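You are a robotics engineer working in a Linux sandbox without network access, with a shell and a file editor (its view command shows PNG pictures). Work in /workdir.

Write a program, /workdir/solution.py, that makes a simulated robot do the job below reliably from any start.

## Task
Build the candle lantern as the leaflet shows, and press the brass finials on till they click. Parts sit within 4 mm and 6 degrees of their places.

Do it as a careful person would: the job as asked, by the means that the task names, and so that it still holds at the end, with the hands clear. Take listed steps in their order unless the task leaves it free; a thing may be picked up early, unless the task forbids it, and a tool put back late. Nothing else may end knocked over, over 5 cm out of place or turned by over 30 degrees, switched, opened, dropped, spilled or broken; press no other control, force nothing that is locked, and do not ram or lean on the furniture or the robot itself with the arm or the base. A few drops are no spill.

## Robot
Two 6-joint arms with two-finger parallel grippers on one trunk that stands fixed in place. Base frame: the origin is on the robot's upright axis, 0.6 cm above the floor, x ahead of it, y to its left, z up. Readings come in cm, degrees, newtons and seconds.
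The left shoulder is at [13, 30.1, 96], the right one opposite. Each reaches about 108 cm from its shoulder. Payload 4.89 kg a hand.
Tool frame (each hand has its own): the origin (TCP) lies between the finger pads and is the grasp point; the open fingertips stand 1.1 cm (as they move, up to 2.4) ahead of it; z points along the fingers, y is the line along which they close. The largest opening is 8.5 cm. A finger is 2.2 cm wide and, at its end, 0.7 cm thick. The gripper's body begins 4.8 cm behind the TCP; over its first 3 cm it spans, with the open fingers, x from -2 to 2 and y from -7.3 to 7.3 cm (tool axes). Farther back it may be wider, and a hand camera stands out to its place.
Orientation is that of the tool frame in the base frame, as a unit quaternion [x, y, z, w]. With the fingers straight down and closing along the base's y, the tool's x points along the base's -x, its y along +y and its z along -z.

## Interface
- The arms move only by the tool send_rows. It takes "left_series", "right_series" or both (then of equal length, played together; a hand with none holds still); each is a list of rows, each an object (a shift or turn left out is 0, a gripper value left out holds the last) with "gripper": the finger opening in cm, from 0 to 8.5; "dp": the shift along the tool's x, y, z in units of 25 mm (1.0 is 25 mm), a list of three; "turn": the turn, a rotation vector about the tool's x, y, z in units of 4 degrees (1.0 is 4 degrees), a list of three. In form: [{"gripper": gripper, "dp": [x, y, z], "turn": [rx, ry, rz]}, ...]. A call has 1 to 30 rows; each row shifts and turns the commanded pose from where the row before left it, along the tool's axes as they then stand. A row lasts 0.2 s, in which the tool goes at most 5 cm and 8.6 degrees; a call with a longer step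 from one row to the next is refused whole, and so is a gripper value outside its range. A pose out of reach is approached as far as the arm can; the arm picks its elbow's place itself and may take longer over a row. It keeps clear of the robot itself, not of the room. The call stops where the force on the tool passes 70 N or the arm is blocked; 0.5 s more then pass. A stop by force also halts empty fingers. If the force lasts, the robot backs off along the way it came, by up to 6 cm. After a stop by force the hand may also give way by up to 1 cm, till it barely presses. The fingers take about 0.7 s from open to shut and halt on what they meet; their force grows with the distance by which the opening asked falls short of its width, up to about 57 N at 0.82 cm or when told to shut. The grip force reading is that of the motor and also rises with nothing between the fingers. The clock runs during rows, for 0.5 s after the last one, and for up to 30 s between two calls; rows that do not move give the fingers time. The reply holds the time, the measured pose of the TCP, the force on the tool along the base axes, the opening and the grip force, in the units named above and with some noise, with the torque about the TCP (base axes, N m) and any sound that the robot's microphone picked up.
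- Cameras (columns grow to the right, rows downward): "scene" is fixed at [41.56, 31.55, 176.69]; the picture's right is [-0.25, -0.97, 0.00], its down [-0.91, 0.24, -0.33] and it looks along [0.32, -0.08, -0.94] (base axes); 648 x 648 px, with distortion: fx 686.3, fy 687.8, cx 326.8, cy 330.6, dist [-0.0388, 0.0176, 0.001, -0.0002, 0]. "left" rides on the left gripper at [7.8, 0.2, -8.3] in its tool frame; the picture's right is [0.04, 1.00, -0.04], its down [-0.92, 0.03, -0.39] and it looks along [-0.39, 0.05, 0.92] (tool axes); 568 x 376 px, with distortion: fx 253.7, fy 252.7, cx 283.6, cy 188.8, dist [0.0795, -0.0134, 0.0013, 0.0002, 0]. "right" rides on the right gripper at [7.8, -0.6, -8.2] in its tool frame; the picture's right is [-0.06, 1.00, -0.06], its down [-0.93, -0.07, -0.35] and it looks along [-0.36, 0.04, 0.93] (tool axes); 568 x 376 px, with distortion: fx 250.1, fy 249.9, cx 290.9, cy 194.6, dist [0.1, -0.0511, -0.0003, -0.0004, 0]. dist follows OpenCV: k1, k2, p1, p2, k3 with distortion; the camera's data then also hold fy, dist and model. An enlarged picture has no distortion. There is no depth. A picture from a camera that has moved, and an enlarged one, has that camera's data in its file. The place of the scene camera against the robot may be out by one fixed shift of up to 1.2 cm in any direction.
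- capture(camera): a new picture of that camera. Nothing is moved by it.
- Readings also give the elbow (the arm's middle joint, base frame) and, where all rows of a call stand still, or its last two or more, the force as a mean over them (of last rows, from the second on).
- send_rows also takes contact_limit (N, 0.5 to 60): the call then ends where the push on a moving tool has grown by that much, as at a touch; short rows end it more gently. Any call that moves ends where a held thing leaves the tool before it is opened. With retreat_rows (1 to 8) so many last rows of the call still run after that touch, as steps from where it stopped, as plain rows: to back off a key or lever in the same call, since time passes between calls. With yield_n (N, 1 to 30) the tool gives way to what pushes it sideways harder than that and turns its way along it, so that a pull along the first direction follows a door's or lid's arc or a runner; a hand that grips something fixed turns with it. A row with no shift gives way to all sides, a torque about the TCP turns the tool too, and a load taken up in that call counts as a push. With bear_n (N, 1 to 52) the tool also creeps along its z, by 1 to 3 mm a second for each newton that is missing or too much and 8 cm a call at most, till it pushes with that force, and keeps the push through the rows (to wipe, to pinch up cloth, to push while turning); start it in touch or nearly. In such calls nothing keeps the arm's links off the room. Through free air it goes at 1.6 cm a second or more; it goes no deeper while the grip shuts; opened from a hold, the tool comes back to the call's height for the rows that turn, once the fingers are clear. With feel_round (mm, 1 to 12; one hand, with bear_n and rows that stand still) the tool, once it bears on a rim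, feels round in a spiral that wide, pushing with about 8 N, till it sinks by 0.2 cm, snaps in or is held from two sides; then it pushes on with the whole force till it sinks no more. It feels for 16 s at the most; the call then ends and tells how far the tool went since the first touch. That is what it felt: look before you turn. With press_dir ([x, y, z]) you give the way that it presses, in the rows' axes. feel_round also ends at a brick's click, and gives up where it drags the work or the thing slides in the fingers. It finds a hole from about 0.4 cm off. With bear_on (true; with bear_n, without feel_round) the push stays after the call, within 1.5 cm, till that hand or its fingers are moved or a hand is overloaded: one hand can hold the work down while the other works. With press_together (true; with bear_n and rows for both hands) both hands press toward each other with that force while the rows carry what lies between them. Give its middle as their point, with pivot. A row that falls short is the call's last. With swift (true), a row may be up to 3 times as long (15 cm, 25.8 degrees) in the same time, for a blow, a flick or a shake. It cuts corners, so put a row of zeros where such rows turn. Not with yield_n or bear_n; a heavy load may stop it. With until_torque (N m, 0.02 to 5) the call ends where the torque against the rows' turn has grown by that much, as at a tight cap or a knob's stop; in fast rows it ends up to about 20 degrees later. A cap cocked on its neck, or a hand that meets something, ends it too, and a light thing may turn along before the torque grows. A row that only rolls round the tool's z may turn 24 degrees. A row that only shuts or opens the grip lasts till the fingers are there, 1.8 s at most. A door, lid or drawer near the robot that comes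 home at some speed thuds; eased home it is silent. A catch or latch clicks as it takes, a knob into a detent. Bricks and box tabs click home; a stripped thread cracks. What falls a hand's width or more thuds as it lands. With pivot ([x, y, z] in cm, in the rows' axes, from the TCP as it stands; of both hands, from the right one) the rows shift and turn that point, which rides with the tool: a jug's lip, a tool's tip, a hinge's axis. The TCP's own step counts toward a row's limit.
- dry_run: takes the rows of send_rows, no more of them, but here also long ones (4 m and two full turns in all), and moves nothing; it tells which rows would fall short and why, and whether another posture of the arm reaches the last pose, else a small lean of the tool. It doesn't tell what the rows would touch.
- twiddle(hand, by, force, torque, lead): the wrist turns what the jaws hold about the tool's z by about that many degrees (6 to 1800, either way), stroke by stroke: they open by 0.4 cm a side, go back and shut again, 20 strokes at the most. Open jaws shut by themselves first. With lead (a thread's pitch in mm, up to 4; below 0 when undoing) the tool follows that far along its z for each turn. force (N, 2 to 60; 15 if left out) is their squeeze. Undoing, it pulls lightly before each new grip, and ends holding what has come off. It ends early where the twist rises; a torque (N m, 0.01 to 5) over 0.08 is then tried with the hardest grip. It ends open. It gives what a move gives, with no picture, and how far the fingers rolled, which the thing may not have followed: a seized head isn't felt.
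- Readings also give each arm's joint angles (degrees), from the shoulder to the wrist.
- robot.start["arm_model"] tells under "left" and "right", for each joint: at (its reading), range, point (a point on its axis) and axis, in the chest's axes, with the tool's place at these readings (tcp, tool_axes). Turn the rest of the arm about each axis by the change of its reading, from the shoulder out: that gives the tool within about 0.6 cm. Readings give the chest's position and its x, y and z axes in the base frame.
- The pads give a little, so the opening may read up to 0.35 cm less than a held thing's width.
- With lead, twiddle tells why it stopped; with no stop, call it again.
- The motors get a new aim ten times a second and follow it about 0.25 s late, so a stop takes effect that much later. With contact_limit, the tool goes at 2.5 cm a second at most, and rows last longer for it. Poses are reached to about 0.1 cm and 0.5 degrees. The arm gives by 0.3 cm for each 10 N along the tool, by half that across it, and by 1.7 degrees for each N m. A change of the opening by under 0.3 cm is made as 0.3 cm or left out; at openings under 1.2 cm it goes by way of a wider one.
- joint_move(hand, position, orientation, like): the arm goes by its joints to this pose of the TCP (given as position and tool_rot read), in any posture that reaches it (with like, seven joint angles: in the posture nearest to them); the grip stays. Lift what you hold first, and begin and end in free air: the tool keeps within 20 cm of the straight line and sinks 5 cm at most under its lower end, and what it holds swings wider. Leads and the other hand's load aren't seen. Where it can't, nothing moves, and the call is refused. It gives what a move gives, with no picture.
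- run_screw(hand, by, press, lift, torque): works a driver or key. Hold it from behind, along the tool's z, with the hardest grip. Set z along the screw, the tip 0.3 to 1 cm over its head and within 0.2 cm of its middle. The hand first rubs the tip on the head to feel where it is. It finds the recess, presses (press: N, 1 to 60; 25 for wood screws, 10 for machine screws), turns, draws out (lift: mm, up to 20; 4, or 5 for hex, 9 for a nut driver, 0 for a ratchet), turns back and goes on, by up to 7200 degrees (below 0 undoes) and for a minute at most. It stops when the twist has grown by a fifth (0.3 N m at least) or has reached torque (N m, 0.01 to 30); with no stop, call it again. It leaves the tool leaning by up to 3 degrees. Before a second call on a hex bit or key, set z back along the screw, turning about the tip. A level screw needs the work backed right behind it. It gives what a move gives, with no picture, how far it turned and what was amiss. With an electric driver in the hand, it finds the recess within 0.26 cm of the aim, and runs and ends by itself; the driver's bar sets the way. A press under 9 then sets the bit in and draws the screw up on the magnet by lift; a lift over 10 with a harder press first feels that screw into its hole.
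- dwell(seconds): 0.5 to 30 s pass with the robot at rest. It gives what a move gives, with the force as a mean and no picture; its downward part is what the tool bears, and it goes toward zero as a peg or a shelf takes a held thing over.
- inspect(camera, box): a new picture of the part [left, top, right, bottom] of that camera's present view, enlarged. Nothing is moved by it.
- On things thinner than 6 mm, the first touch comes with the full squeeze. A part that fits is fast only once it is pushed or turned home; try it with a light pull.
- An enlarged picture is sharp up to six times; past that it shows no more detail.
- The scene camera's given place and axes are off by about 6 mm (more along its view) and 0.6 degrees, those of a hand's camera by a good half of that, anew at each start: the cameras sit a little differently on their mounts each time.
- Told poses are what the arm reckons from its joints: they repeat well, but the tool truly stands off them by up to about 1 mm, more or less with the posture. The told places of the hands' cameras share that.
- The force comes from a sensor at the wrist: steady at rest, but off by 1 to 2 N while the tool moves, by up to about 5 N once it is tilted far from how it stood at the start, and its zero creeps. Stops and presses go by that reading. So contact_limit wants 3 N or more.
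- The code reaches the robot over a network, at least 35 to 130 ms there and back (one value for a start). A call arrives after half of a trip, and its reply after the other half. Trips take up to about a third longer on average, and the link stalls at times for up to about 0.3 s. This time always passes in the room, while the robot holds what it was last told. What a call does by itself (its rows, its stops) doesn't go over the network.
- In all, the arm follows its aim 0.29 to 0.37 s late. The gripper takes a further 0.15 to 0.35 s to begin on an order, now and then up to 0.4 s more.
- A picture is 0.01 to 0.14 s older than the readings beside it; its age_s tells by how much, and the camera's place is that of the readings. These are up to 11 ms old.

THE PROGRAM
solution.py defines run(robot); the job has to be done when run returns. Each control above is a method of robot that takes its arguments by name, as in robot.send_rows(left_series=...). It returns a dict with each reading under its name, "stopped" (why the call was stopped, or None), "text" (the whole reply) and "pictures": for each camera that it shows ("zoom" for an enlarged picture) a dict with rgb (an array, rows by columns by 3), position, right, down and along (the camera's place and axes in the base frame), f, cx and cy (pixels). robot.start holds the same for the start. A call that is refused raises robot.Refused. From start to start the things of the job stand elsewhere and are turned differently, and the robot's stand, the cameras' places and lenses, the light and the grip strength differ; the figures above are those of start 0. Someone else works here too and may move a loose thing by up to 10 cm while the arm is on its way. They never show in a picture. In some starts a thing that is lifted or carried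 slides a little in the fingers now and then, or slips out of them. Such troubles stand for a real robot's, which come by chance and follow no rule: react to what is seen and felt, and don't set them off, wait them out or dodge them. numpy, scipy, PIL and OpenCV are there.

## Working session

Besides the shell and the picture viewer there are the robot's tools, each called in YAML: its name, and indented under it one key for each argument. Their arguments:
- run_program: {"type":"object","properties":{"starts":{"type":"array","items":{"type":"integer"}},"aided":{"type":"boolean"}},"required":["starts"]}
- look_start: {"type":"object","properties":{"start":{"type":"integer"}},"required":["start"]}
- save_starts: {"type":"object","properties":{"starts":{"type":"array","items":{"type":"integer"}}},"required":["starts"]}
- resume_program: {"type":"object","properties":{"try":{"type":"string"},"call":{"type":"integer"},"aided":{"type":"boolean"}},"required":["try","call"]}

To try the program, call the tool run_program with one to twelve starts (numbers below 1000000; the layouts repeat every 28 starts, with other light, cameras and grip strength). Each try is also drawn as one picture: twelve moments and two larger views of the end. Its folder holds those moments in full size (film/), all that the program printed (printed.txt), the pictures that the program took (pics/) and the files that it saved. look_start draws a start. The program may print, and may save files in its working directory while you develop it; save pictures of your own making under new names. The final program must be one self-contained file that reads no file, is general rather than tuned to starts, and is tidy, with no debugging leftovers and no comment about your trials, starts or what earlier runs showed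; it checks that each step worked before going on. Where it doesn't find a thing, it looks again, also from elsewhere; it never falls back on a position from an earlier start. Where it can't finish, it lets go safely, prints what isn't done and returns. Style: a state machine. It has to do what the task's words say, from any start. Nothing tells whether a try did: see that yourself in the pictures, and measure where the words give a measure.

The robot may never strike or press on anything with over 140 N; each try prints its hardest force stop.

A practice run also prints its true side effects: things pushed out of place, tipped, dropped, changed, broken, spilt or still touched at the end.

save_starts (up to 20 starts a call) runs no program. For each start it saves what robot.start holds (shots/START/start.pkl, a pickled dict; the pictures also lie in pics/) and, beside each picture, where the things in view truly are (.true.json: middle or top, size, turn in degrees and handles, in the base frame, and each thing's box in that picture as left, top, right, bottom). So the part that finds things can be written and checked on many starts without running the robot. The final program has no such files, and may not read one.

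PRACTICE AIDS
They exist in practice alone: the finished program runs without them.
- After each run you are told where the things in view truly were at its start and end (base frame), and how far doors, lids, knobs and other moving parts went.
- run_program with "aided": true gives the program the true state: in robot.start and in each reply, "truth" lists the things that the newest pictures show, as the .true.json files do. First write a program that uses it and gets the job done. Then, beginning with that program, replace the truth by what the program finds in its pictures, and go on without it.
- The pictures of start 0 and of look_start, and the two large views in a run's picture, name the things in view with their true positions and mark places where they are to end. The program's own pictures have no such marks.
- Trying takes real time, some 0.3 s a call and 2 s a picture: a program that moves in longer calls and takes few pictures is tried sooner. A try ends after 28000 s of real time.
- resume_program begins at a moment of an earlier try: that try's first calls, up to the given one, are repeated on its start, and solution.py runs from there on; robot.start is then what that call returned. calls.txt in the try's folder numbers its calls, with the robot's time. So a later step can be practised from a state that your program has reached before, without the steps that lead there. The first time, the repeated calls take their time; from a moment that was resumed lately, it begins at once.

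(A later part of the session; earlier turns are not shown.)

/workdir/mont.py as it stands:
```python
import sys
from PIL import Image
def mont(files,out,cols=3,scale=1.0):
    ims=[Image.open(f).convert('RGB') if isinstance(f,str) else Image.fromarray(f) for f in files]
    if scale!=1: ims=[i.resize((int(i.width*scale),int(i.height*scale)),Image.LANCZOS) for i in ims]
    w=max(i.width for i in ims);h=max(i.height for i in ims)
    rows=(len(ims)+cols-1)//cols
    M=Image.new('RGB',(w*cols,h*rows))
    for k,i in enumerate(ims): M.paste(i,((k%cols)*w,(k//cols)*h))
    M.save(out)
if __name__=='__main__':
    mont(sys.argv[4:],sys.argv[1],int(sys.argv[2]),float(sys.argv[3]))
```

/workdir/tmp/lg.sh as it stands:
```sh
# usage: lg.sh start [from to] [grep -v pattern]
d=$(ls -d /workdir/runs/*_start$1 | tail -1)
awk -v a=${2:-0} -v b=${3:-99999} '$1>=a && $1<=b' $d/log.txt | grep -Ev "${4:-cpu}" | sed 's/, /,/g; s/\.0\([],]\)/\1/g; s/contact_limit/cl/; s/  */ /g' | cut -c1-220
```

```bash
cd /workdir && cat src/80_steps.py
```

```text
# ---------------------------------------------------------------- looking at the work

SURVEY_POINTS = ((-4, 52), (-3, 28), (-8, 14), (-10, 0), (-8, -14), (-3, -28), (-4, -52))
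FLANK = 44  # farther to the side of the base than this, space that has not been seen counts as taken
SEARCHES = ((0.25, 0.15), (0.5, 0.25, 0.15), (1.2, 0.5, 0.2), (2.5, 1.2, 0.5, 0.2))


def look_at_leaflet(cell, attempt):
    """Views of the space behind the mat; from the second attempt on, a hand also looks from nearer."""
    views = [cell.look("scene", cell.patch((9, 30), (-24, 24), 24), 0)] + [cell.look(hand) for hand in HANDS]
    if attempt:
        arm = cell.arms[HANDS[attempt % 2]]
        direction = cell.mat[:3, :3] @ (-1, 0.1 * attempt * arm.kin.side, 0.8)
        T = cell.vantage(arm, apply(cell.mat, (21, 0, 13)), 45, direction)
        if T is not None:
            cell.go(arm, T)
            views.insert(0, cell.look(arm.name))
            cell.park(arm)
    return views


def look_around(cell, attempt):
    """Views of the mat and of what flanks it, from the hands and the scene camera; each attempt from other sides."""
    views, left, right = [], *cell.arms.values()
    direction = EZ + 0.5 * (attempt > 0) * rot(EZ, 100 * attempt) @ EX
    for arm, order in ((left, SURVEY_POINTS), (right, SURVEY_POINTS[::-1])):
        for x, y in order:
            point, flank = apply(cell.mat, (x, y, 0)), abs(y) > FLANK
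            if min(left, right, key=lambda a: np.linalg.norm(point - a.kin.origin)) is arm:
                T = cell.vantage(arm, point, 46 if flank or attempt % 3 == 2 else 36,
                                 EZ - 0.6 * np.sign(y) * cell.mat[:3, 1] if flank else direction)
                if T is not None:
                    cell.go(arm, T)
                    views.append(cell.look(arm.name))
        cell.park(arm)
    return views + [cell.look("scene", cell.patch((-26, 20), (y - 22, y + 22), 0), 0) for y in (-32, 0, 32)]


def lantern_play(cell, shift=0.4, turn=2.0):
    return Play(cell.built, (shift, shift, 0.05), (0, 0, turn), cell.base.T)


def lantern_support(cell, views, scenery):
    scores = np.array([edge_support(thing, views, scenery) for thing in cell.built])
    return scores[:, 0] @ scores[:, 1] / (scores[:, 1].sum() + 10)


def put_lantern(cell, T):
    change = T @ inv(cell.base.T)
    for thing in cell.built:
        thing.T = change @ thing.T


def find_lantern(cell, views):
    """Finds what has been built so far, also if it has been moved."""
    before = cell.base.T
    fit(list(itertools.product(cell.built, views)), [lantern_play(cell)], cell.things(), (0.6, 0.25))
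    if lantern_support(cell, views, cell.things()) > 0.6:
        return
    put_lantern(cell, before)
    found = Survey(cell, views, cell.fixtures + [t for t in cell.loose if t.kind == "top"]).complete(["base"])
    if not found:
        raise Setback("the lantern is not where it was")
    turn = wrap(heading(found[0].T[:3, 0]) - heading(before[:3, 0]), 90)
    put_lantern(cell, pose(np.r_[found[0].T[:2, 3], before[2, 3]], rot(EZ, turn) @ before[:3, :3]))


def lodged(cell, steps):
    """Parts as they would be had they dropped into one of the next places, or got stuck on the way in."""
    return [Thing(cell.kit.solids[step.kind], shifted(cell.base.T @ step.seat, rise * EZ), step.kind, rest=ANYHOW)
            for step in steps if step.kind == steps[0].kind for rise in np.arange(0, step.lead + 0.5, 0.4)]


def take_stock(cell, steps, attempt):
    """Finds the lantern, the loose parts for these steps, and what stands around them."""
    views = look_around(cell, attempt)
    find_lantern(cell, views)
    survey = Survey(cell, views, cell.things())
    for part in cell.loose:
        survey.settle(part)
    kept = [part for part in cell.loose if survey.confirms(part)]
    wanted = (collections.Counter([step.kind for step in steps] + ["rack"])
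              - collections.Counter(t.kind for t in kept + cell.fixtures))
    inside = survey.likeliest(lodged(cell, steps)) if cell.fields and steps and wanted[steps[0].kind] else []
    found = survey.complete(list((wanted - collections.Counter(t.kind for t in inside)).elements()))
    if not cell.fields:
        survey.adjust(kept + found, cell.onlookers)
        cell.corrections["scene"] = inv(views[-1].told) @ views[-1].T
        cell.ground = [slab(cell, *DESK, (-40, -MAT_THICKNESS)), slab(cell, *measure_mat(survey), (-2, 0))]
    cell.fields = map_surroundings(survey, FLANK + 4 * attempt)
    cell.fixtures += [t for t in found if t.kind == "rack"]
    cell.loose = kept + inside + [t for t in found if t.kind != "rack"]
    LOG.say('stock', len(kept), [(t.kind, apply(inv(cell.mat), t.middle).round(1).tolist(), t.dbg) for t in found], REJ); REJ.clear()  #DEV
    for part in list(cell.loose):
        troublesome = attempt > 0 and part in found or attempt > 1 and part.kind == steps[0].kind
        if part not in inside and (troublesome or part.rest is ANYHOW or fitness(part, views, cell.things()) < 0.7):
            look_closer(cell, part)
        if part.kind == "candle" and part in found:
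            find_wick(cell, part)


def close_views(cell, part, asides):
    """Yields enlarged views of a part, taken by the nearer hand from above and so much aside."""
    arm = min(cell.arms.values(), key=lambda a: np.linalg.norm(part.middle - a.kin.origin))
    for aside in asides:
        T = cell.vantage(arm, part.middle, 32, EZ + aside)
        if T is not None:
            cell.go(arm, T)
            yield cell.look(arm.name, outline([part]), 1.5)


def look_closer(cell, part):
    """Fits a loose part anew, as seen from close by and from three sides; forgets it if it is none after all."""
    views = list(close_views(cell, part, [0.6 * rot(EZ, yaw) @ EX for yaw in (80, 180, 280)]))
    seen = part.at(part.T)
    support = Survey(cell, views, cell.things(but=part)).settle(seen)
    LOG.say('closer', part.kind, len(views), support, sixD(inv(cell.mat) @ seen.T))  #DEV
    if support > 0.7:
        part.T, part.rest = seen.T, seen.rest
    elif support < 0.55 and len(views) > 1:
        cell.loose.remove(part)


def wick_evidence(cell, view, candle, end):
    """Above 0 if the view shows a thin stub at the upper end of the candle posed so, below 0 if it shows none."""
    heights = cell.kit.candle_height + np.linspace(0.3, 0.75, 6)
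    stub = apply(end, np.outer(heights, EZ))
    stub = stub[view.shows(view.project(stub)) & ~view.hidden(stub, [candle])]
    if len(stub) < 3 or view.hidden(apply(end, turned([(0.6, z) for z in heights], 8)), cell.things(candle)).any():
        return 0.0
    pixels_per_cm = view.f / np.linalg.norm(stub[0] - view.T[:3, 3])
    disc = cv2.getStructuringElement(cv2.MORPH_ELLIPSE, (round(0.4 * pixels_per_cm) | 1,) * 2)
    grey = np.log(cv2.GaussianBlur(view.rgb.mean(2, dtype=np.float32), (0, 0), 1) + 10)
    ridges = cv2.morphologyEx(grey, cv2.MORPH_CLOSE, disc) - cv2.morphologyEx(grey, cv2.MORPH_OPEN, disc)
    contrast = np.median(sample(cv2.dilate(ridges, disc), view.project(stub)[None]))
    LOG.say('wick', view.camera, contrast)  #DEV
    return float(np.clip(contrast - 0.06, -0.03, 0.2))


def find_wick(cell, candle):
    """Turns the candle's pose end for end if the wick is not at its upper end."""
    ends = candle.T, candle.T @ pose(cell.kit.candle_height * EZ, rot(EY, 180))
    asides = -0.3 * EX, 0.5 * ends[0][:3, 2], 0.5 * ends[1][:3, 2]
    lead = 0.03 * candle.T[2, 2]  # it is unlikely to stand on its wick
    for view in itertools.chain([cell.look("scene", outline([candle]), 1.5)], close_views(cell, candle, asides)):
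        lead += wick_evidence(cell, view, candle, ends[0]) - wick_evidence(cell, view, candle, ends[1])
        if abs(lead) > 0.05:
            break
    candle.T = ends[0] if lead >= 0 else ends[1]


def without_spin(part, before):
    """A round part's pose, turned about its own axis no more than the pose before."""
    if part.kind not in ROUND:
        return part.T
    return pose(part.T[:3, 3], turn_onto(before[:3, 2], part.T[:3, 2]) @ before[:3, :3])


def refit(part, play, views, scenery, searches):
    """Fits a part where it is expected; wider searches follow while the fit is not good. Returns its support."""
    expected, best, pose_of_best = part.T, -1.0, None
    for reaches in searches:
        part.T = expected
        fit([(part, view) for view in views], [play()], scenery, reaches)
        support = fitness(part, views, scenery)
        LOG.say('  refit', part.kind, reaches[0], *[edge_support(part, [v], scenery) for v in views], sixD(inv(expected) @ without_spin(part, expected)))  #DEV
        if support > best + 0.04:
            best, pose_of_best = support, without_spin(part, expected)
        if best > 0.78:
            break
    part.T = pose_of_best
    return best


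def sight_part(cell, arm, part):
    """Measures a loose part with the camera of the hand that is about to pick it."""
    survey = Survey(cell, [cell.look(arm.name, outline([part]), 1.5)], cell.things(but=part))
    seen, other = part.at(part.T), part.at(part.T)
    support = refit(seen, lambda: resting_play(seen), survey.views, survey.known, SEARCHES[:3])
    if support < 0.86 and survey.colour_support(seen) > 0 and (better := survey.settle(other) - 0.05) > support:
        support, seen = better, other
    LOG.say('  colour', support, survey.colour_support(seen))  #DEV
    if support < 0.85 and support + 0.3 * survey.colour_support(seen) < 0.8:
        raise Setback(f"the {NAMES[part.kind]} is not where it was")
    part.T, part.rest = without_spin(seen, part.T), seen.rest


def sight_lantern(cell, arm, extra, lantern):
    """Views from both hands of the lantern (if given) and one more thing; all is placed as this hand sees it."""
    marks = Thing(pads(round(arm.width, 2)), arm.at)
    views = [cell.look(hand.name, outline([extra, marks] + lantern), 1.5) for hand in (arm, cell.other(arm))]
    for view in views:
        view.screens = [Thing(t.solid, t.T, fuzz=-0.03) for t in view.screens if not t.kind]
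    plays = [Play(views[1:], 0.2, 0.03)] + ([lantern_play(cell)] if lantern else [])
    scenery = cell.things() + [extra]
    for reaches in SEARCHES[1:]:
        fit(list(itertools.product(lantern or [marks], views)), plays, scenery, reaches)
        LOG.say('  lantern', *[float(lantern_support(cell, [v], scenery)) for v in views], 'pads', *[edge_support(marks, [v], scenery) for v in views], *[(p.used * p.sigma)[[0, 1, 2, 5]] * (1, 1, 1, 57) for p in plays])  #DEV
        if not lantern or lantern_support(cell, views, scenery) > 0.6:
            return views
    raise Setback("the lantern is not where it was")


def sight_load(cell, arm, at_lantern):
    """Measures how the part sits in the fingers."""
    load = arm.load
    held = load.at(arm.at @ load.T)
    views = sight_lantern(cell, arm, held, cell.built if at_lantern else [])
    contact = arm.at @ pose((fingertip(arm.width) - 0.7) * EZ)
    turn = (3 if load.kind in ROUND + ("top",) else 0.7, 6, 1.5)
    if refit(held, lambda: Play([held], (0.4, 0.08, 0.4), turn, contact), views, cell.things(), SEARCHES) < 0.5:
        raise Setback(f"the {NAMES[load.kind]} is not seen in the fingers")
    load.T = inv(arm.at) @ held.T


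def sight_seated(cell, arm, step):
    """The part of a step as it is seen on the lantern; if it does not show from here, the hand looks from elsewhere."""
    part = Thing(cell.kit.solids[step.kind], cell.base.T @ step.seat, step.kind, rest=ANYHOW)
    for direction in (None, (-0.5, 0.4, 1), (-0.5, -0.4, 1)):
        if direction and (T := cell.vantage(arm, part.middle, 30, cell.base.T[:3, :3] @ direction)) is not None:
            cell.go(arm, T)
        views = sight_lantern(cell, arm, part, cell.built)
        part.T = cell.base.T @ step.seat
        if refit(part, lambda: Play([part], (0.12, 0.12, 0.6), 2), views, cell.things(), SEARCHES[:3]) > 0.67:
            return part
    raise Setback(f"the {NAMES[step.kind]} is not seen in its place")


def is_seated(part, seat):
    return any(alike(seat @ turn, without_spin(part, seat), 0.35, 5) for turn in symmetries(part.kind))


# ---------------------------------------------------------------- handling the parts

TOUCH, HARDEST_PRESS = 6.0, 55.0  # N


def creep(arm, T, step=0.45, limit=TOUCH):
    """Goes straight to T, slowly and only as far as the first touch. Returns how far short of T that came."""
    touched = arm.follow(line(arm.aim, T, step, 3) + [T], contact_limit=limit)
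    return gap(arm.at, T)[0] if touched else 0.0


def glide(arm, T, step=1.2):
    stopped = arm.follow(line(arm.aim, T, step, 4) + [T])
    if stopped:
        raise Setback(stopped)


def insert(arm, T):
    """Lowers the load till the tool is at T; where the load meets a rim, the tool feels round for the way in."""
    creep(arm, T)
    for _ in range(2):
        if arm.at[2, 3] - T[2, 3] > 0.45:
            arm.follow([arm.aim] * 2, bear_n=10, feel_round=3, press_dir=(-arm.at[2, :3]).round(4).tolist())
            arm.aim = arm.at.copy()


def close_on(arm, T, grip, part):
    """Goes in from the standoff and shuts the fingers on a part."""
    glide(arm, standoff(T, grip))
    if creep(arm, T) > 0.25:
        glide(arm, standoff(T, grip))
        raise Setback(f"the fingers touched something on their way to the {NAMES[part.kind]}")
    opening = arm.opening
    if abs(arm.grip(grip.width - 0.55 if part.kind == "candle" else max(grip.width - 0.9, 0)) + 0.08 - grip.width) > 0.3:
        arm.grip(opening)
        glide(arm, standoff(T, grip))
        raise Setback(f"the fingers did not close on the {NAMES[part.kind]}")


def let_go(arm, grip, opening):
    arm.grip(opening)
    glide(arm, arm.kin.nearest(standoff(arm.aim, grip)), 1.0)


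def lift_clear(cell, arm):
    """Feels its way straight up, till the hand is above all parts."""
    arm.aim = arm.at.copy()
    rise = cell.table + 22 - arm.at[2, 3]
    if rise > 0.5:
        arm.follow(arm.climb(arm.aim, rise)[1:], contact_limit=2.5 * TOUCH)


def set_down(cell, arm):
    """Lowers the load onto a bare place till it touches, however it sits in the fingers, and lets go."""
    load, things = arm.load, cell.obstacles(arm)
    turns = [arm.at[:3, :3]] + [tool_down(yaw) for yaw in range(0, 360, 45)]
    for place, R in itertools.product(bare_places(cell, load.kind), turns):
        T = resting(load.solid, R @ load.T[:3, :3], place + 5 * EZ) @ inv(load.T)
        if (cell.room(arm, shifted(T, -5 * EZ), arm.width, things) > -0.3
                and cell.route(arm, arm.aim, T, arm.width, things, load)):
            cell.travel(arm, T)
            break
    creep(arm, shifted(arm.aim, (cell.table - MAT_THICKNESS - arm.aim[2, 3]) * EZ))
    arm.load = None
    arm.grip(arm.width + 2)
    lift_clear(cell, arm)


def press_pose(cell, finial, whim):
    """An arm and a tool pose in which the shut fingertips just touch a finial's crown, as upright as can be."""
    crown, options = apply(finial.T, cell.kit.finial_height * EZ), []
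    for arm in cell.arms.values():
        outward = heading(crown - arm.kin.origin)
        for lean, side, roll in itertools.product(range(0, 41, 5), (0, -25, 25), (0, 90, -90, 180)):
            R = tool_down(outward + side + roll, lean, outward + side)
            edge = -unit(R[2] * (1, 1, 0)) * (PAD_HALF - 0.1, PAD_THICK - 0.1, 0) * min(lean / 15, 1)
            T = pose(crown - R @ (edge + fingertip(0) * EZ), R)
            strain = arm.kin.strain(np.array([T, shifted(T, 2.5 * EZ)])).max()
            options.append((strain + lean + 0.1 * gap(arm.at, T)[0] + whim * cell.random.random(), arm, T))
    for cost, arm, T in sorted(options, key=lambda option: option[0]):
        if cost < np.inf and cell.room(arm, shifted(T, -0.5 * EZ), 0, cell.things(but=finial)) > 0.3:
            return arm, T
    raise Setback("no hand can press this finial")


def press_home(arm, T):
    """Pushes straight down from above T, harder and harder till it clicks. Returns whether it did."""
    above = shifted(T, 1.0 * EZ)
    glide(arm, above)
    arm.follow([above] * 2)
    zero, clicks = arm.force, arm.clicks
    way = unit(-EZ - 0.5 * T[2, 2] * T[:3, 2])  # the arm gives most along the tool
    creep(arm, shifted(T, -1.2 * EZ), 0.3)
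    for _ in range(14):
        push = arm.force - zero
        LOG.say('press', push, arm.at[:3, 3] - T[:3, 3])  #DEV
        if arm.clicks > clicks or push[2] > HARDEST_PRESS or gap(arm.at, T)[0] > 0.7:
            break
        deeper = shifted(arm.aim, 0.35 * way + 0.01 * push * (1, 1, 0))
        arm.follow(line(arm.aim, deeper, 0.2) + [deeper] * 2, contact_limit=4 * TOUCH)
    glide(arm, arm.kin.nearest(shifted(T, 2.5 * EZ)))
    return arm.clicks > clicks
```

```bash
cd /workdir && cat src/90_job.py
```

```text
# ---------------------------------------------------------------- the job

class State(enum.Enum):
    """Each state is carried out by the method of Job with its name, which returns the next state."""
    CALIBRATE = enum.auto()
    READ_LEAFLET = enum.auto()
    SURVEY = enum.auto()
    PREPARE = enum.auto()
    PLAN = enum.auto()
    PICK = enum.auto()
    SLIDE = enum.auto()
    CARRY = enum.auto()
    PUT = enum.auto()
    CHECK = enum.auto()
    PRESS = enum.auto()
    RECOVER = enum.auto()
    REPLAN = enum.auto()
    SET_DOWN = enum.auto()
    FINISH = enum.auto()
    END = enum.auto()


class Job:
    """The state machine that builds the lantern."""

    PATIENCE = 6  # setbacks in a row
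    MOVES = 30    # moves planned without a part going in
    PRESSES = 3   # tries to make one finial click

    def __init__(self, robot):
        self.cell = Cell(robot)
        self.todo = None       # the leaflet's steps that are left
        self.unclicked = {}    # the finials that sit loose on their pegs, and how often each was pressed
        self.pick_hold = self.put_hold = None
        self.step = None       # the step that the present move completes, if it does
        self.set_aside = []
        self.setbacks = 0      # since a part last went in
        self.moves = 0         # likewise
        self.misses = 0        # since the last pick

    def run(self):
        state = State.CALIBRATE
        while state is not State.END:
            LOG.say(state.name, 'cpu', round(time.process_time()))  #DEV
            try:
                state = getattr(self, state.name.lower())()
            except Setback as setback:
                print(LOG.n, end=' '); LOG.say('SETBACK', setback)  #DEV
                print(f"{state.name.lower()}: {setback}")
                self.setbacks += 1
                state = State.RECOVER if self.setbacks <= self.PATIENCE else State.FINISH

    @property
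    def arm(self):
        return self.put_hold.arm

    @property
    def holding(self):
        return any(arm.load for arm in self.cell.arms.values())

    @property
    def next_steps(self):
        return [step for step in self.todo if step.kind == self.todo[0].kind]

    @property
    def whim(self):
        """After a setback, some chance enters the choice of grips, so that a bad one is not tried over and over."""
        return 8.0 * max(self.setbacks - 1, 0)

    def calibrate(self):
        cell = self.cell
        first_sight(cell)
        arm = calibrate(cell, self.setbacks)
        cell.park(arm)
        onlookers = ("scene", cell.other(arm).name)
        for camera in onlookers:
            if not calibrate_onlooker(cell, camera):
                raise Setback(f"the {camera} camera does not show the base")
        cell.onlookers, self.setbacks = onlookers, 0
        return State.READ_LEAFLET

    def read_leaflet(self):
        cell = self.cell
        views = look_at_leaflet(cell, self.setbacks)
        leaflet = find_leaflet(cell, views)
        tiers = leaflet and (read_tiers(leaflet, views[:1]) or read_tiers(leaflet, views))
        if not tiers:
            raise Setback("the leaflet could not be read")
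        cell.fixtures = [leaflet]
        self.todo, self.setbacks = leaflet_steps(cell.kit, tiers), 0
        return State.SURVEY

    def survey(self):
        take_stock(self.cell, self.todo, self.setbacks)
        self.tick_off()
        return State.PREPARE

    def tick_off(self):
        """Counts a loose part as built in if it sits in one of the next places. Returns whether one does."""
        cell = self.cell
        for step, part in itertools.product(self.next_steps, cell.loose):
            if part.kind == step.kind and is_seated(part, cell.base.T @ step.seat):
                part.T = cell.base.T @ step.seat
                cell.loose.remove(part)
                cell.built.append(part)
                if part.kind == "finial":
                    self.unclicked[part] = 0
                self.todo = [other for other in self.todo if other is not step]
                self.setbacks = self.moves = 0
                return True
        return False

    def prepare(self):
        """Before the first post goes in: draws the base within reach, and clears the parts that it would hem in."""
        cell = self.cell
        if len(cell.built) > 1:
            return State.PLAN
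        place, in_way = base_place(cell, self.todo)
        for part in itertools.chain(in_way, hemmed_in(cell, place, self.todo)):
            if self.set_aside.count(part) < 3 and self.begin(move_aside(cell, part)):
                self.set_aside.append(part)
                return State.PICK
        if place is not cell.base.T and not in_way:
            here = Spot(cell.base.T, 0.0, part=cell.base)
            if self.begin(Planner(cell, "base", [here], [Spot(place, 0.0)], whim=self.whim).first_move()):
                return State.PICK
        return State.PLAN

    def begin(self, move, step=None, goal=None):
        if self.moves >= self.MOVES:
            raise Setback("too many moves have led nowhere")
        if move is not None:
            self.moves += 1
            self.pick_hold, self.put_hold = move[0], move[-1]
            self.step = step if self.put_hold.spot is goal else None
            LOG.say('move', self.arm.name, move[0].spot.part and move[0].spot.part.kind, self.step and self.step.kind, *[(angle_between(h.T[:3, 2], -EZ), h.opening - h.grip.width) for h in move], *[self.arm.kin.joints(h.T).round() for h in move], sixD(move[0].grip.T))  #DEV
        return move is not None

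    def begin_step(self, starts, held=None):
        """Looks for a way to bring a part to one of the next places."""
        for step in self.next_steps[:2 + self.setbacks]:
            goal = seat_of(self.cell.base.T, step)
            if self.begin(Planner(self.cell, step.kind, starts, [goal], held, self.whim).first_move(), step, goal):
                return True
        return False

    def plan(self):
        """Plans the next move toward the leaflet's next step; a part that is in the way is dealt with first."""
        cell = self.cell
        if any(count < self.PRESSES for count in self.unclicked.values()):
            return State.PRESS
        if not self.todo:
            return State.FINISH
        kind = self.todo[0].kind
        strays = [part for part in cell.loose if lies_on_base(cell, part)]
        parts = [part for part in strays or cell.loose if part.kind == kind]
        if not parts and not strays:
            raise Setback(f"no {NAMES[kind]} is to be seen")
        if parts and self.begin_step([spot_of(cell, part) for part in parts]):
            return State.PICK

        def nearness(other):
            return min(np.linalg.norm(other.middle - part.middle) for part in parts + strays)

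        for other in sorted(cell.loose, key=nearness):
            if (nearness(other) < 11 and (other in strays or other not in parts) and self.set_aside.count(other) < 3
                    and self.begin(move_aside(cell, other, self.whim))):
                self.set_aside.append(other)
                return State.PICK
        raise Setback(f"there is no way to bring a {NAMES[kind]} to its place")

    def pick(self):
        """Measures the part from close by, grips it and lifts it free."""
        cell, (arm, spot, grip, T, opening) = self.cell, self.pick_hold
        part, before = spot.part, spot.part.T
        cell.take_up(arm, [T, self.put_hold.T])
        cell.travel(arm, standoff(T, grip), opening)
        sight_part(cell, arm, part)
        T = part.T @ inv(before) @ T
        if not alike(T, self.pick_hold.T, 0.3, 4):
            return State.PREPARE
        close_on(arm, T, grip, part)
        if part is cell.base:
            return State.SLIDE
        cell.loose.remove(part)
        part.T = inv(arm.at) @ T @ inv(grip.T)
        arm.load, self.misses = part, 0
        glide(arm, shifted(T, spot.lead * EZ), 0.8)
        return State.CARRY

    def slide(self):
        """Draws the bare base over the mat."""
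        arm, grip, start = self.arm, self.put_hold.grip, self.arm.at
        try:
            creep(arm, shifted(self.put_hold.T, (arm.aim[2, 3] - self.put_hold.T[2, 3]) * EZ), limit=2 * TOUCH)
        finally:
            put_lantern(self.cell, arm.at @ inv(start) @ self.cell.base.T)
            let_go(arm, grip, self.put_hold.opening)
        sight_part(self.cell, arm, self.cell.base)
        return State.PLAN

    def target(self):
        """The tool pose that puts the load, as it sits in the fingers, at its spot."""
        arm, spot, grip, T, _ = self.put_hold
        now = seat_of(self.cell.base.T, self.step).T if self.step else spot.T
        return now @ inv(spot.T) @ T @ inv(grip.T) @ inv(arm.load.T)

    def carry(self):
        """Brings the load over its spot and measures it there."""
        cell, arm, lead = self.cell, self.arm, self.put_hold.spot.lead
        for _ in range(3):
            before = self.target()
            cell.travel(arm, arm.kin.nearest(shifted(before, (lead + 2) * EZ)))
            sight_load(cell, arm, self.step is not None)
            if not alike(self.put_hold.T, self.target(), 1.5, 8):
                return State.REPLAN
            if alike(before, self.target(), 0.6, 5):
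                return State.PUT
        raise Setback(f"the {NAMES[arm.load.kind]} keeps sliding in the fingers")

    def put(self):
        """Lowers the load into its place, or onto a bare place, and lets go."""
        cell, (arm, spot, grip, _, opening) = self.cell, self.put_hold
        part, T = arm.load, self.target()
        entry = shifted(T, spot.lead * EZ)
        glide(arm, entry)
        (insert if self.step else creep)(arm, shifted(T, -0.05 * EZ))
        LOG.say('put', arm.at[:3, 3] - T[:3, 3], gap(arm.at, T))  #DEV
        if arm.at[2, 3] - T[2, 3] > 0.55:
            glide(arm, entry)
            raise Setback(f"the {NAMES[part.kind]} did not go in")
        part.T, arm.load = arm.at @ part.T, None
        let_go(arm, grip, opening)
        if self.step:
            return State.CHECK
        part.T = self.put_hold.T @ inv(grip.T)
        part.rest = Rest(lifts=(outline([part])[:, 2].min() - cell.table,) * 2)
        cell.loose.append(part)
        return State.SURVEY if self.misses else State.PREPARE

    def check(self):
        """Looks whether the part sits in its place; if not, it counts as loose again."""
        self.cell.loose.append(sight_seated(self.cell, self.arm, self.step))
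        if not self.tick_off():
            raise Setback(f"the {NAMES[self.step.kind]} does not sit right")
        return State.PLAN

    def press(self):
        """Presses a finial home with the shut fingertips."""
        cell = self.cell
        finial = min(self.unclicked, key=self.unclicked.get)
        arm, T = press_pose(cell, finial, 10.0 * self.unclicked[finial])
        self.unclicked[finial] += 1
        LOG.say('presser', arm.name, angle_between(T[:3, 2], -EZ), arm.kin.joints(T).round())  #DEV
        before = finial.middle
        cell.go(arm, shifted(T, 2.5 * EZ), 0)
        sight_lantern(cell, arm, finial, cell.built)
        if not press_home(arm, shifted(T, finial.middle - before)):
            raise Setback("the finial did not click")
        del self.unclicked[finial]
        return State.PLAN

    def recover(self):
        """Goes back as far as the setback calls for."""
        cell = self.cell
        if not cell.onlookers:
            return State.CALIBRATE
        if self.todo is None:
            return State.READ_LEAFLET
        self.misses += 1
        if self.holding and self.misses == 1:
            find_lantern(cell, [cell.look(camera, cell.patch((-20, 14), (-20, 20))) for camera in cell.lenses])
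            return State.CARRY
        for arm in cell.arms.values():
            lift_clear(cell, arm)
        if self.holding:
            return State.REPLAN if self.misses == 2 else State.SET_DOWN
        return State.SURVEY

    def replan(self):
        """Plans anew from the grip as it is now: to the part's place or, after setbacks, back onto the mat."""
        load = self.arm.load
        held = self.arm, grip_at(load.solid, inv(load.T), self.put_hold.grip.width)
        onward = self.misses < 2 and load.kind == self.todo[0].kind and self.begin_step([], held)
        if onward or self.begin(move_aside(self.cell, load, self.whim, held)):
            self.cell.take_up(self.arm, [self.put_hold.T])
            return State.CARRY
        return State.SET_DOWN

    def set_down(self):
        set_down(self.cell, self.arm)
        return State.SURVEY

    def finish(self):
        """Lets go of what is held, takes the hands clear and tells what is not done."""
        cell = self.cell
        for arm in sorted(cell.arms.values(), key=lambda a: gap(a.at, cell.mat)[0]) if cell.built else ():
            with contextlib.suppress(Setback):
                if arm.load:
                    lift_clear(cell, arm)
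                    set_down(cell, arm)
            with contextlib.suppress(Setback):
                lift_clear(cell, arm)
                cell.park(arm)
        if self.todo is None:
            print("Not done: no part of the lantern has been put in.")
            return State.END
        counts = collections.Counter(step.kind for step in self.todo)
        left = [f"{count} x {NAMES[kind]} not put in" for kind, count in counts.items()]
        left += [f"{len(self.unclicked)} x finial not heard to click"] * bool(self.unclicked)
        print(f"Not done: {', '.join(left)}." if left else "The lantern is built, and all four finials clicked.")
        print('t', round(LOG.t), 'n', LOG.n, 'cpu', round(time.process_time()))  #DEV
        return State.END


def run(robot):
    job = Job(robot)  #DEV
    try: return job.run()  #DEV
    except Exception: return traceback.print_exc(file=sys.stdout)  #DEV
    finally: LOG.save(job.cell)  #DEV
    Job(robot).run()
```

```bash
cd /workdir && cat dev.py && cat tmp/fallen.py && ls runs | tail -20 && bash tmp/lg.sh 30 | grep -v '^\S* \S*    >' | tail -60 | cut -c1-260
```

```text
import glob,pickle,sys,time,json,os
for _f in sorted(glob.glob('/workdir/src/*.py')): exec(compile(open(_f).read(),_f,'exec'))
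from PIL import Image
from rect import hcat,vcat,loadpic
from mont import mont
np.set_printoptions(precision=3,suppress=True,linewidth=170)
def draw(view,things,scenery=(),k=1.5,text=''):
    im=cv2.resize(view.rgb,None,fx=k,fy=k,interpolation=cv2.INTER_CUBIC)
    for t in traces_of([(x,view) for x in things],list(scenery),0.2):
        s=t.match(np.zeros(len(t.points)),0.05)[1]
        for p,q in zip((view.project(t.points)+.5)*k-.5,s): cv2.circle(im,tuple(np.rint(p*16).astype(int)),14,(0,255,0) if q>.25 else (255,0,255),-1,cv2.LINE_AA,4)
    cv2.putText(im,text,(5,20),0,0.6,(255,255,0),2)
    return im
def show(T): return np.r_[T[:3,3],rotvec(T[:3,:3])].round(2)
from scipy.spatial import cKDTree
class Dims:
    "dev: free part sizes"
    def __init__(s,things,kind,names,scale):
        s.things,s.kind,s.names,s.scale=things,kind,names,scale;s.used=np.zeros(len(names));s.build()
    def solid(s):
        k=Kit.__new__(Kit);k.scale=s.scale
        for n,v in Kit.SIZES.items(): setattr(k,n,v*s.scale)
        return k.slat(s.kind) if s.kind in('teal','red') else getattr(k,s.kind)()
    def build(s):
        so=s.solid()
        for t in s.things:t.solid=so
        s.alt=[]
        for n in s.names:
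            Kit.SIZES[n]+=1e-5;s.alt.append(cKDTree(s.solid().edges[:,:3]));Kit.SIZES[n]-=1e-5
    def slope(s,tr):
        J=np.zeros((len(tr.points),len(s.names)))
        if any(tr.thing is t for t in s.things):
            x=apply(inv(tr.thing.T),tr.points);pl=tr.pull@tr.thing.T[:3,:3]
            for k,a in enumerate(s.alt):
                d,i=a.query(x);J[:,k]=np.where(d<1e-3,((a.data[i]-x)*pl).sum(1)/1e-5*0.2,0)
        return J
    def move(s,step):
        s.used+=step
        for n,d in zip(s.names,step):Kit.SIZES[n]+=d*0.2
        s.build()
    def __str__(s): return ', '.join(f'{n}={Kit.SIZES[n]:.3f}' for n in s.names)
def shotview(s,cam='scene'):
    p=dict(pickle.load(open(f'shots/{s}/start.pkl','rb'))['pictures'][cam])
    K=np.array([[p['f'],0,p['cx']],[0,p['fy'],p['cy']],[0,0,1]]);K2=K.copy();K2[1,1]=p['f']
    p['rgb']=cv2.undistort(p['rgb'],K,np.array(p['dist']),None,K2);return View(p,cam,np.eye(4))
class FakeRobot:
    class Refused(Exception): pass
    def __init__(s,start): s.start=start
SURV=[0,1,2,3,4,5,6,7,8,37,10,11,12,13,14,15,16,17,57]
def survey_log(s):
    "-> cell (calibrated), {tag:[views]}"
    f=sorted(glob.glob(f'/workdir/runs/00[89]_start{s}/log.pkl')+glob.glob(f'/workdir/runs/010_start{s}/log.pkl'))[0]
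    L=pickle.load(open(f,'rb'));cell=Cell(FakeRobot(L['start']));cell.kit=Kit(L['scale']);cell.corrections=L['corrections']
    set_base(cell,Thing(cell.kit.solids['base'],L['base'],'base'));V={}
    for tag,cam,png,f,c,told,st in L['views']:
        v=View(dict(rgb=cv2.imdecode(png,1),f=f,cx=c[0],cy=c[1],position=told[:3,3],right=told[:3,0],down=told[:3,1],along=told[:3,2]),cam,cell.corrections[cam])
        for n,a in cell.arms.items():
            a.at,a.joints,a.width=st[n];a.aim=a.at.copy();v.screens+=cell.body(a)[:1 if n==cam else None]
        V.setdefault(tag,[]).append(v)
    for v in [V['cal'][1],V['onlook'][0],V['onlook'][-1]]: learn_tint(cell,v)
    for vs in V.values():
        for v in vs: v.mat_tint=cell.mat_tints[v.camera]
    return cell,V
LC=np.array([(190,190,170),(120,60,20),(0,160,170),(220,0,0),(80,30,90),(130,170,255),(255,255,255),(255,190,0),(0,255,0),(0,0,0)],np.uint8)
def labels(v):
    im=LC[np.argmax(list(v.colours.values()),0)];im[v.screened]//=2;return im
def truth(s): return json.load(open(f'/workdir/shots/{s}/pics/000_scene.true.json'))['things']
def found_cell(s):
    L=pickle.load(open(f'/workdir/tmp/cell{s}.pkl','rb'));cell=Cell(FakeRobot(L['start']));cell.kit=Kit(L['scale'])
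    set_base(cell,Thing(cell.kit.solids['base'],L['base'],'base'))
    found,LT,tiers,F,m=pickle.load(open(f'/workdir/tmp/found{s}.pkl','rb'))
    th=[Thing(cell.kit.solids[k],T,k,rest=fixrest(r)) for k,T,r in found]
    cell.fixtures=[t for t in th if t.kind=='rack']+[Thing(Solid([(block((-21,21),(0,29.7),(-.2,0)),"")],spacing=.8),LT,'leaflet')]
    cell.loose=[t for t in th if t.kind!='rack']
    for d in F:
        f=Field.__new__(Field);f.__dict__=d;cell.fields.append(f)
    cell.ground=[slab(cell,*DESK,(-40,-MAT_THICKNESS)),slab(cell,*m,(-2,0))]
    return cell,tiers
def fixrest(r):
    if r[2][1]>10: return ANYHOW
    return Rest((r[0],r[0]) if np.isscalar(r[0]) else r[0],r[1],r[2])
class Run:
    def __init__(s,name):
        s.dir=sorted(glob.glob(f'/workdir/runs/{name}' if isinstance(name,str) else f'/workdir/runs/*_start{name}'))[-1]
        s.L=pickle.load(open(s.dir+'/log.pkl','rb'));s.V={v[0]:v for v in s.L['views']};s.kit=Kit(s.L['scale'])
    def cell(s,n):
        L=s.L;cell=Cell(FakeRobot(L['start']));cell.kit=s.kit;cell.mat=L['mat'];cell.corrections=dict(L['corrections']);cell.mat_tints=L['tints']
        cell.ground=[Thing(Solid([(g,'')],spacing=20),cell.mat) for g in L['ground']]
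        for d in L['fields']:
            f=Field.__new__(Field);f.__dict__=d;cell.fields.append(f)
        v=s.V[max(k for k in s.V if k<=n)]
        sol=dict(s.kit.solids,leaflet=Solid([(block((-21,21),(0,29.7),(-.2,0)),"")],spacing=.8))
        cell.fixtures,cell.built,cell.loose=[[Thing(sol[k],T.copy(),k,rest=r and fixrest(r)) for k,T,r in g] for g in v[9]]
        for nm,a in cell.arms.items(): a.at,a.joints,a.width=v[8][nm];a.aim=a.at.copy()
        return cell
    def view(s,n):
        _,cam,png,f,c,told,T,tint,*_=s.V[n];cell=s.cell(n)
        v=View(dict(rgb=cv2.imdecode(png,1),f=f,cx=c[0],cy=c[1],position=told[:3,3],right=told[:3,0],down=told[:3,1],along=told[:3,2]),cam,inv(told)@T,s.L['tints'].get(cam))
        for nm,a in cell.arms.items(): v.screens+=cell.body(a)[:1 if nm==cam else None]
        return v
    def replay(s,n):
        "cell at view n whose look() hands out the logged views from n on"
        cell=s.cell(n);it=iter(sorted(k for k in s.V if k>=n));cell.seen=[]
        def look(cam,*a):
            v=next(v for v in map(s.view,it) if v.camera==cam);cell.seen.append(v);return v
        cell.look=look;return cell
    def pics(s,ns,cols=3,k=1.0,over=True,out='/workdir/tmp/a.png'):
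        ims=[]
        for n in ns:
            c=s.cell(n);v=s.view(n);im=draw(v,c.things() if over else [],c.things(),k*(1 if v.camera!='scene' else 376/648),f'{n} {v.camera}')
            ims.append(im)
        grid(ims,cols,out)
def grid(ims,cols,out='/workdir/tmp/a.png'):
    h,w=max(i.shape[0] for i in ims),max(i.shape[1] for i in ims)
    ims=[np.pad(i,((0,h-i.shape[0]),(0,w-i.shape[1]),(0,0))) for i in ims];ims+=[ims[0]*0]*(-len(ims)%cols)
    Image.fromarray(np.vstack([np.hstack(ims[i:i+cols]) for i in range(0,len(ims),cols)])).save(out)
def events(r,state):
    "(call no of last view, kind) of the refits in a state"
    out={};st=None
    for l in open(r.dir+'/log.txt'):
        w=l.split()
        if len(w)>3 and w[3]=='cpu': st=w[2]
        if len(w)>3 and w[2]=='refit' and st==state: out[int(w[0])]=w[3]
    return out.items()
def surveys(r):
    "(cell, views) of each survey of a run"
    a=None
    for l in open(r.dir+'/log.txt'):
        w=l.split()
        if len(w)>3 and w[2]=='SURVEY': a=int(w[0])
        if len(w)>3 and w[2]=='stock':
            b=int(w[0]);yield b,r.cell(b),[r.view(n) for n in r.V if a<n<=b]
from dev import *
ims=[]
for arg in sys.argv[1:]:
    name,kind,lo,hi=arg.split(':')
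    r=Run(name)
    for b,c,views in surveys(r):
        if not int(lo)<=b<=int(hi): continue
        c.loose=[t for t in c.loose if not (t.kind==kind and (lies_on_base(c,t) or len(c.loose)==1))]
        L=c.fixtures[:1];fit(list(itertools.product(L,views)),[Play(L,.5,1)],c.things(),(1.,.5,.3));t0=time.time();s=Survey(c,views,c.things());f=s.complete([kind])
        print(name,b,round(time.time()-t0),[(t.middle.round(1),t.rest is ANYHOW,t.dbg) for t in f],len(REJ),[x[1] for x in REJ if x[1][0]>.6][:4]);REJ.clear()
        if f:
            c.loose+=f;pickle.dump((f[0].T,tuple(f[0].rest)),open(f'tmp/fall_{name}_{b}.pkl','wb'))
            steps=leaflet_steps(c.kit,('teal','red'))[len(c.built)-1:]
            p=Planner(c,kind,[spot_of(c,f[0])],[seat_of(c.base.T,steps[0])]);m=p.first_move()
            print('   lead',p.spots[0].lead,'way',m and [(round(angle_between(p.hold(e).T[:3,2],-EZ)),p.hold(e).grip.cost) for e in p.way],len(p.tested),'aside',move_aside(c,f[0]) is not None)
016_start14
016_start15
016_start2
016_start6
016_start8
017_start0
018_start12
018_start17
018_start6
019_start17
020_start4
021_start11
021_start29
021_start7
021_start9
022_start7
023_start30
023_start31
023_start33
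023_start39
710 1603 > left 14 [67.03,0.52,96.69] w 8.51 F [-0,-0.4,-1.4] 
712 1610 > left 26 [78.13,-5.01,97.61] w 8.51 F [-0.4,-1.1,-1.1] 
713 1610 closer finial 3 0.96 [-10.16,-1.9,0.87,35.87,55.48,102.84]
713 1610 SETBACK there is no way to bring a finial to its place
714 1623 > left 2 {'cl': 15.0} [78.12,-5,98.7] w 8.51 F [-1.3,-1.3,-1] 
715 1626 > left 13 [91.1,39.4,109.35] w 8.51 F [-0.5,-0.4,-1.3] 
717 1633 > left 30 [91.63,32.15,101.85] w 8.51 F [-1,-0.3,-0.7] 
718 1634 > left 2 [91.63,32.16,101.85] w 8.51 F [-0.8,-0.6,-1] 
720 1636 > left 5 [86.61,23.83,100.61] w 8.51 F [-1.2,-1.4,-1.5] 
722 1638 > left 6 [82.6,9.65,100.59] w 8.51 F [-0.7,-1.1,-1.2] 
724 1642 > left 15 [62.7,29.32,107.97] w 8.51 F [0.4,-0.9,-0.3] 
725 1647 > right 24 [71.27,-34.59,108.89] w 8.51 F [0,0.2,0.6] 
727 1649 > right 7 [78.61,-20.32,101.26] w 8.51 F [-0.3,0.8,0.3] 
729 1651 > right 6 [76.03,-5.46,101.35] w 8.51 F [-0.7,0.2,0] 
731 1656 > right 19 [55.39,-18.45,107.63] w 8.51 F [0.5,1.9,0.6] 
734 1656 freer finial 0.81 0.8 [-0,-0.01,-0.01,0.26,-0.11,-2.3]
734 1656 stock 1 [] []
735 1668 > left 11 [75.11,10.74,97.71] w 8.51 F [-0.3,-1.1,-1] 
737 1674 > left 26 [67.41,0.48,97.54] w 8.51 F [0.4,-1.1,-1.3] 
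739 1676 > right 5 [47.42,-23.59,111.31] w 8.51 F [-0.5,1.4,0.7] 
740 1680 > left 18 [75.98,-8.13,97.34] w 8.51 F [0.1,-0.7,-1.1] 
741 1680 closer finial 3 0.97 [-10.17,-1.91,0.86,35.96,56.06,100.72]
741 1680 SETBACK there is no way to bring a finial to its place
742 1686 > left 2 {'cl': 15.0} [75.98,-8.14,98.62] w 8.51 F [-1,-0.4,-1.2] 
743 1690 > left 14 [90.9,39.33,109.43] w 8.51 F [-0.3,-0.7,-0.8] 
745 1692 > left 8 [77.62,39.53,108.43] w 8.51 F [0.3,-1.2,-0.3] 
747 1694 > left 5 [71.52,28.82,108.43] w 8.51 F [0,-1.3,-0.5] 
749 1696 > left 5 [68.75,17.23,108.48] w 8.51 F [-0.3,-1.7,0.2] 
751 1701 > left 22 [62.53,29.35,107.9] w 8.51 F [0.5,-1.4,-0.5] 
752 1706 > right 22 [71.3,-34.51,108.96] w 8.51 F [0,0.7,0.8] 
754 1709 > right 9 [67.59,-16.65,109.44] w 8.51 F [-0.5,1,0.8] 
756 1711 > right 5 [64.27,-3.96,109.44] w 8.51 F [-0.2,1.2,0.4] 
758 1715 > right 15 [55.4,-18.5,107.58] w 8.51 F [0.5,1.7,0.9] 
761 1715 freer finial 0.8 0.79 [0.02,0.02,0.05,-0.31,0.02,12.99]
761 1715 stock 1 [] []
762 1729 > left 12 [74.5,11.07,97.79] w 8.51 F [-0,-0.9,-0.6] 
764 1735 > left 26 [66.94,0.98,97.55] w 8.51 F [-0.3,-1.2,-1.7] 
766 1742 > left 30 [78.21,-4.46,98.52] w 8.51 F [-0.2,-1,-0.9] 
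767 1742 closer finial 3 0.96 [-10.14,-1.92,0.83,46.55,51.69,119.25]
767 1742 SETBACK there is no way to bring a finial to its place
768 1750 > left 13 [91.07,39.3,109.3] w 8.51 F [-0.3,0.2,-1.3] 
770 1753 > left 9 [85.55,21.27,100.55] w 8.51 F [-0.8,-1.1,-0.9] 
772 1755 > left 6 [76.14,9.56,100.55] w 8.51 F [-0.5,-0.8,-1] 
774 1756 > right 5 [47.39,-23.52,111.33] w 8.51 F [-0.5,1.8,0.7] 
775 1758 > left 6 [73.91,-5.06,100.62] w 8.51 F [-1,-1.2,-0.7] 
777 1763 > left 18 [62.54,29.35,107.86] w 8.51 F [-0.4,-0.8,-0.9] 
778 1768 > right 22 [71.21,-34.72,108.99] w 8.51 F [-0.5,0.7,1] 
780 1774 > right 28 [71.2,-33.15,99.94] w 8.51 F [-0.6,0.8,1] 
782 1776 > right 6 [71.06,-19.36,99.86] w 8.51 F [-0.1,1,0.5] 
784 1779 > right 11 [55.45,-18.62,107.61] w 8.51 F [-0.4,1.8,0.9] 
787 1779 freer finial 0.81 0.82 [-0.01,0.01,-0.01,0.29,0.58,-16.35]
787 1779 stock 1 [] []
788 1794 > left 12 [75.11,10.67,97.64] w 8.51 F [-0.1,-0.5,-1] 
790 1800 > left 26 [67.43,0.51,97.43] w 8.51 F [-0.2,-0.7,-1.8] 
792 1801 > right 5 [47.38,-23.46,111.36] w 8.51 F [-0.2,1.6,0.6] 
793 1806 > left 18 [75.99,-8.12,97.14] w 8.51 F [0.2,-0.8,-1.3] 
794 1806 closer finial 3 0.97 [-10.19,-1.91,0.87,24.36,58.53,83.09]
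794 1806 SETBACK there is no way to bring a finial to its place
795 1814 > left 2 {'cl': 15.0} [75.99,-8.11,98.64] w 8.51 F [0.2,-0.9,-2.3] 
796 1819 > left 22 [62.49,29.22,107.98] w 8.51 F [-0.4,-1.1,-0.6] 
```

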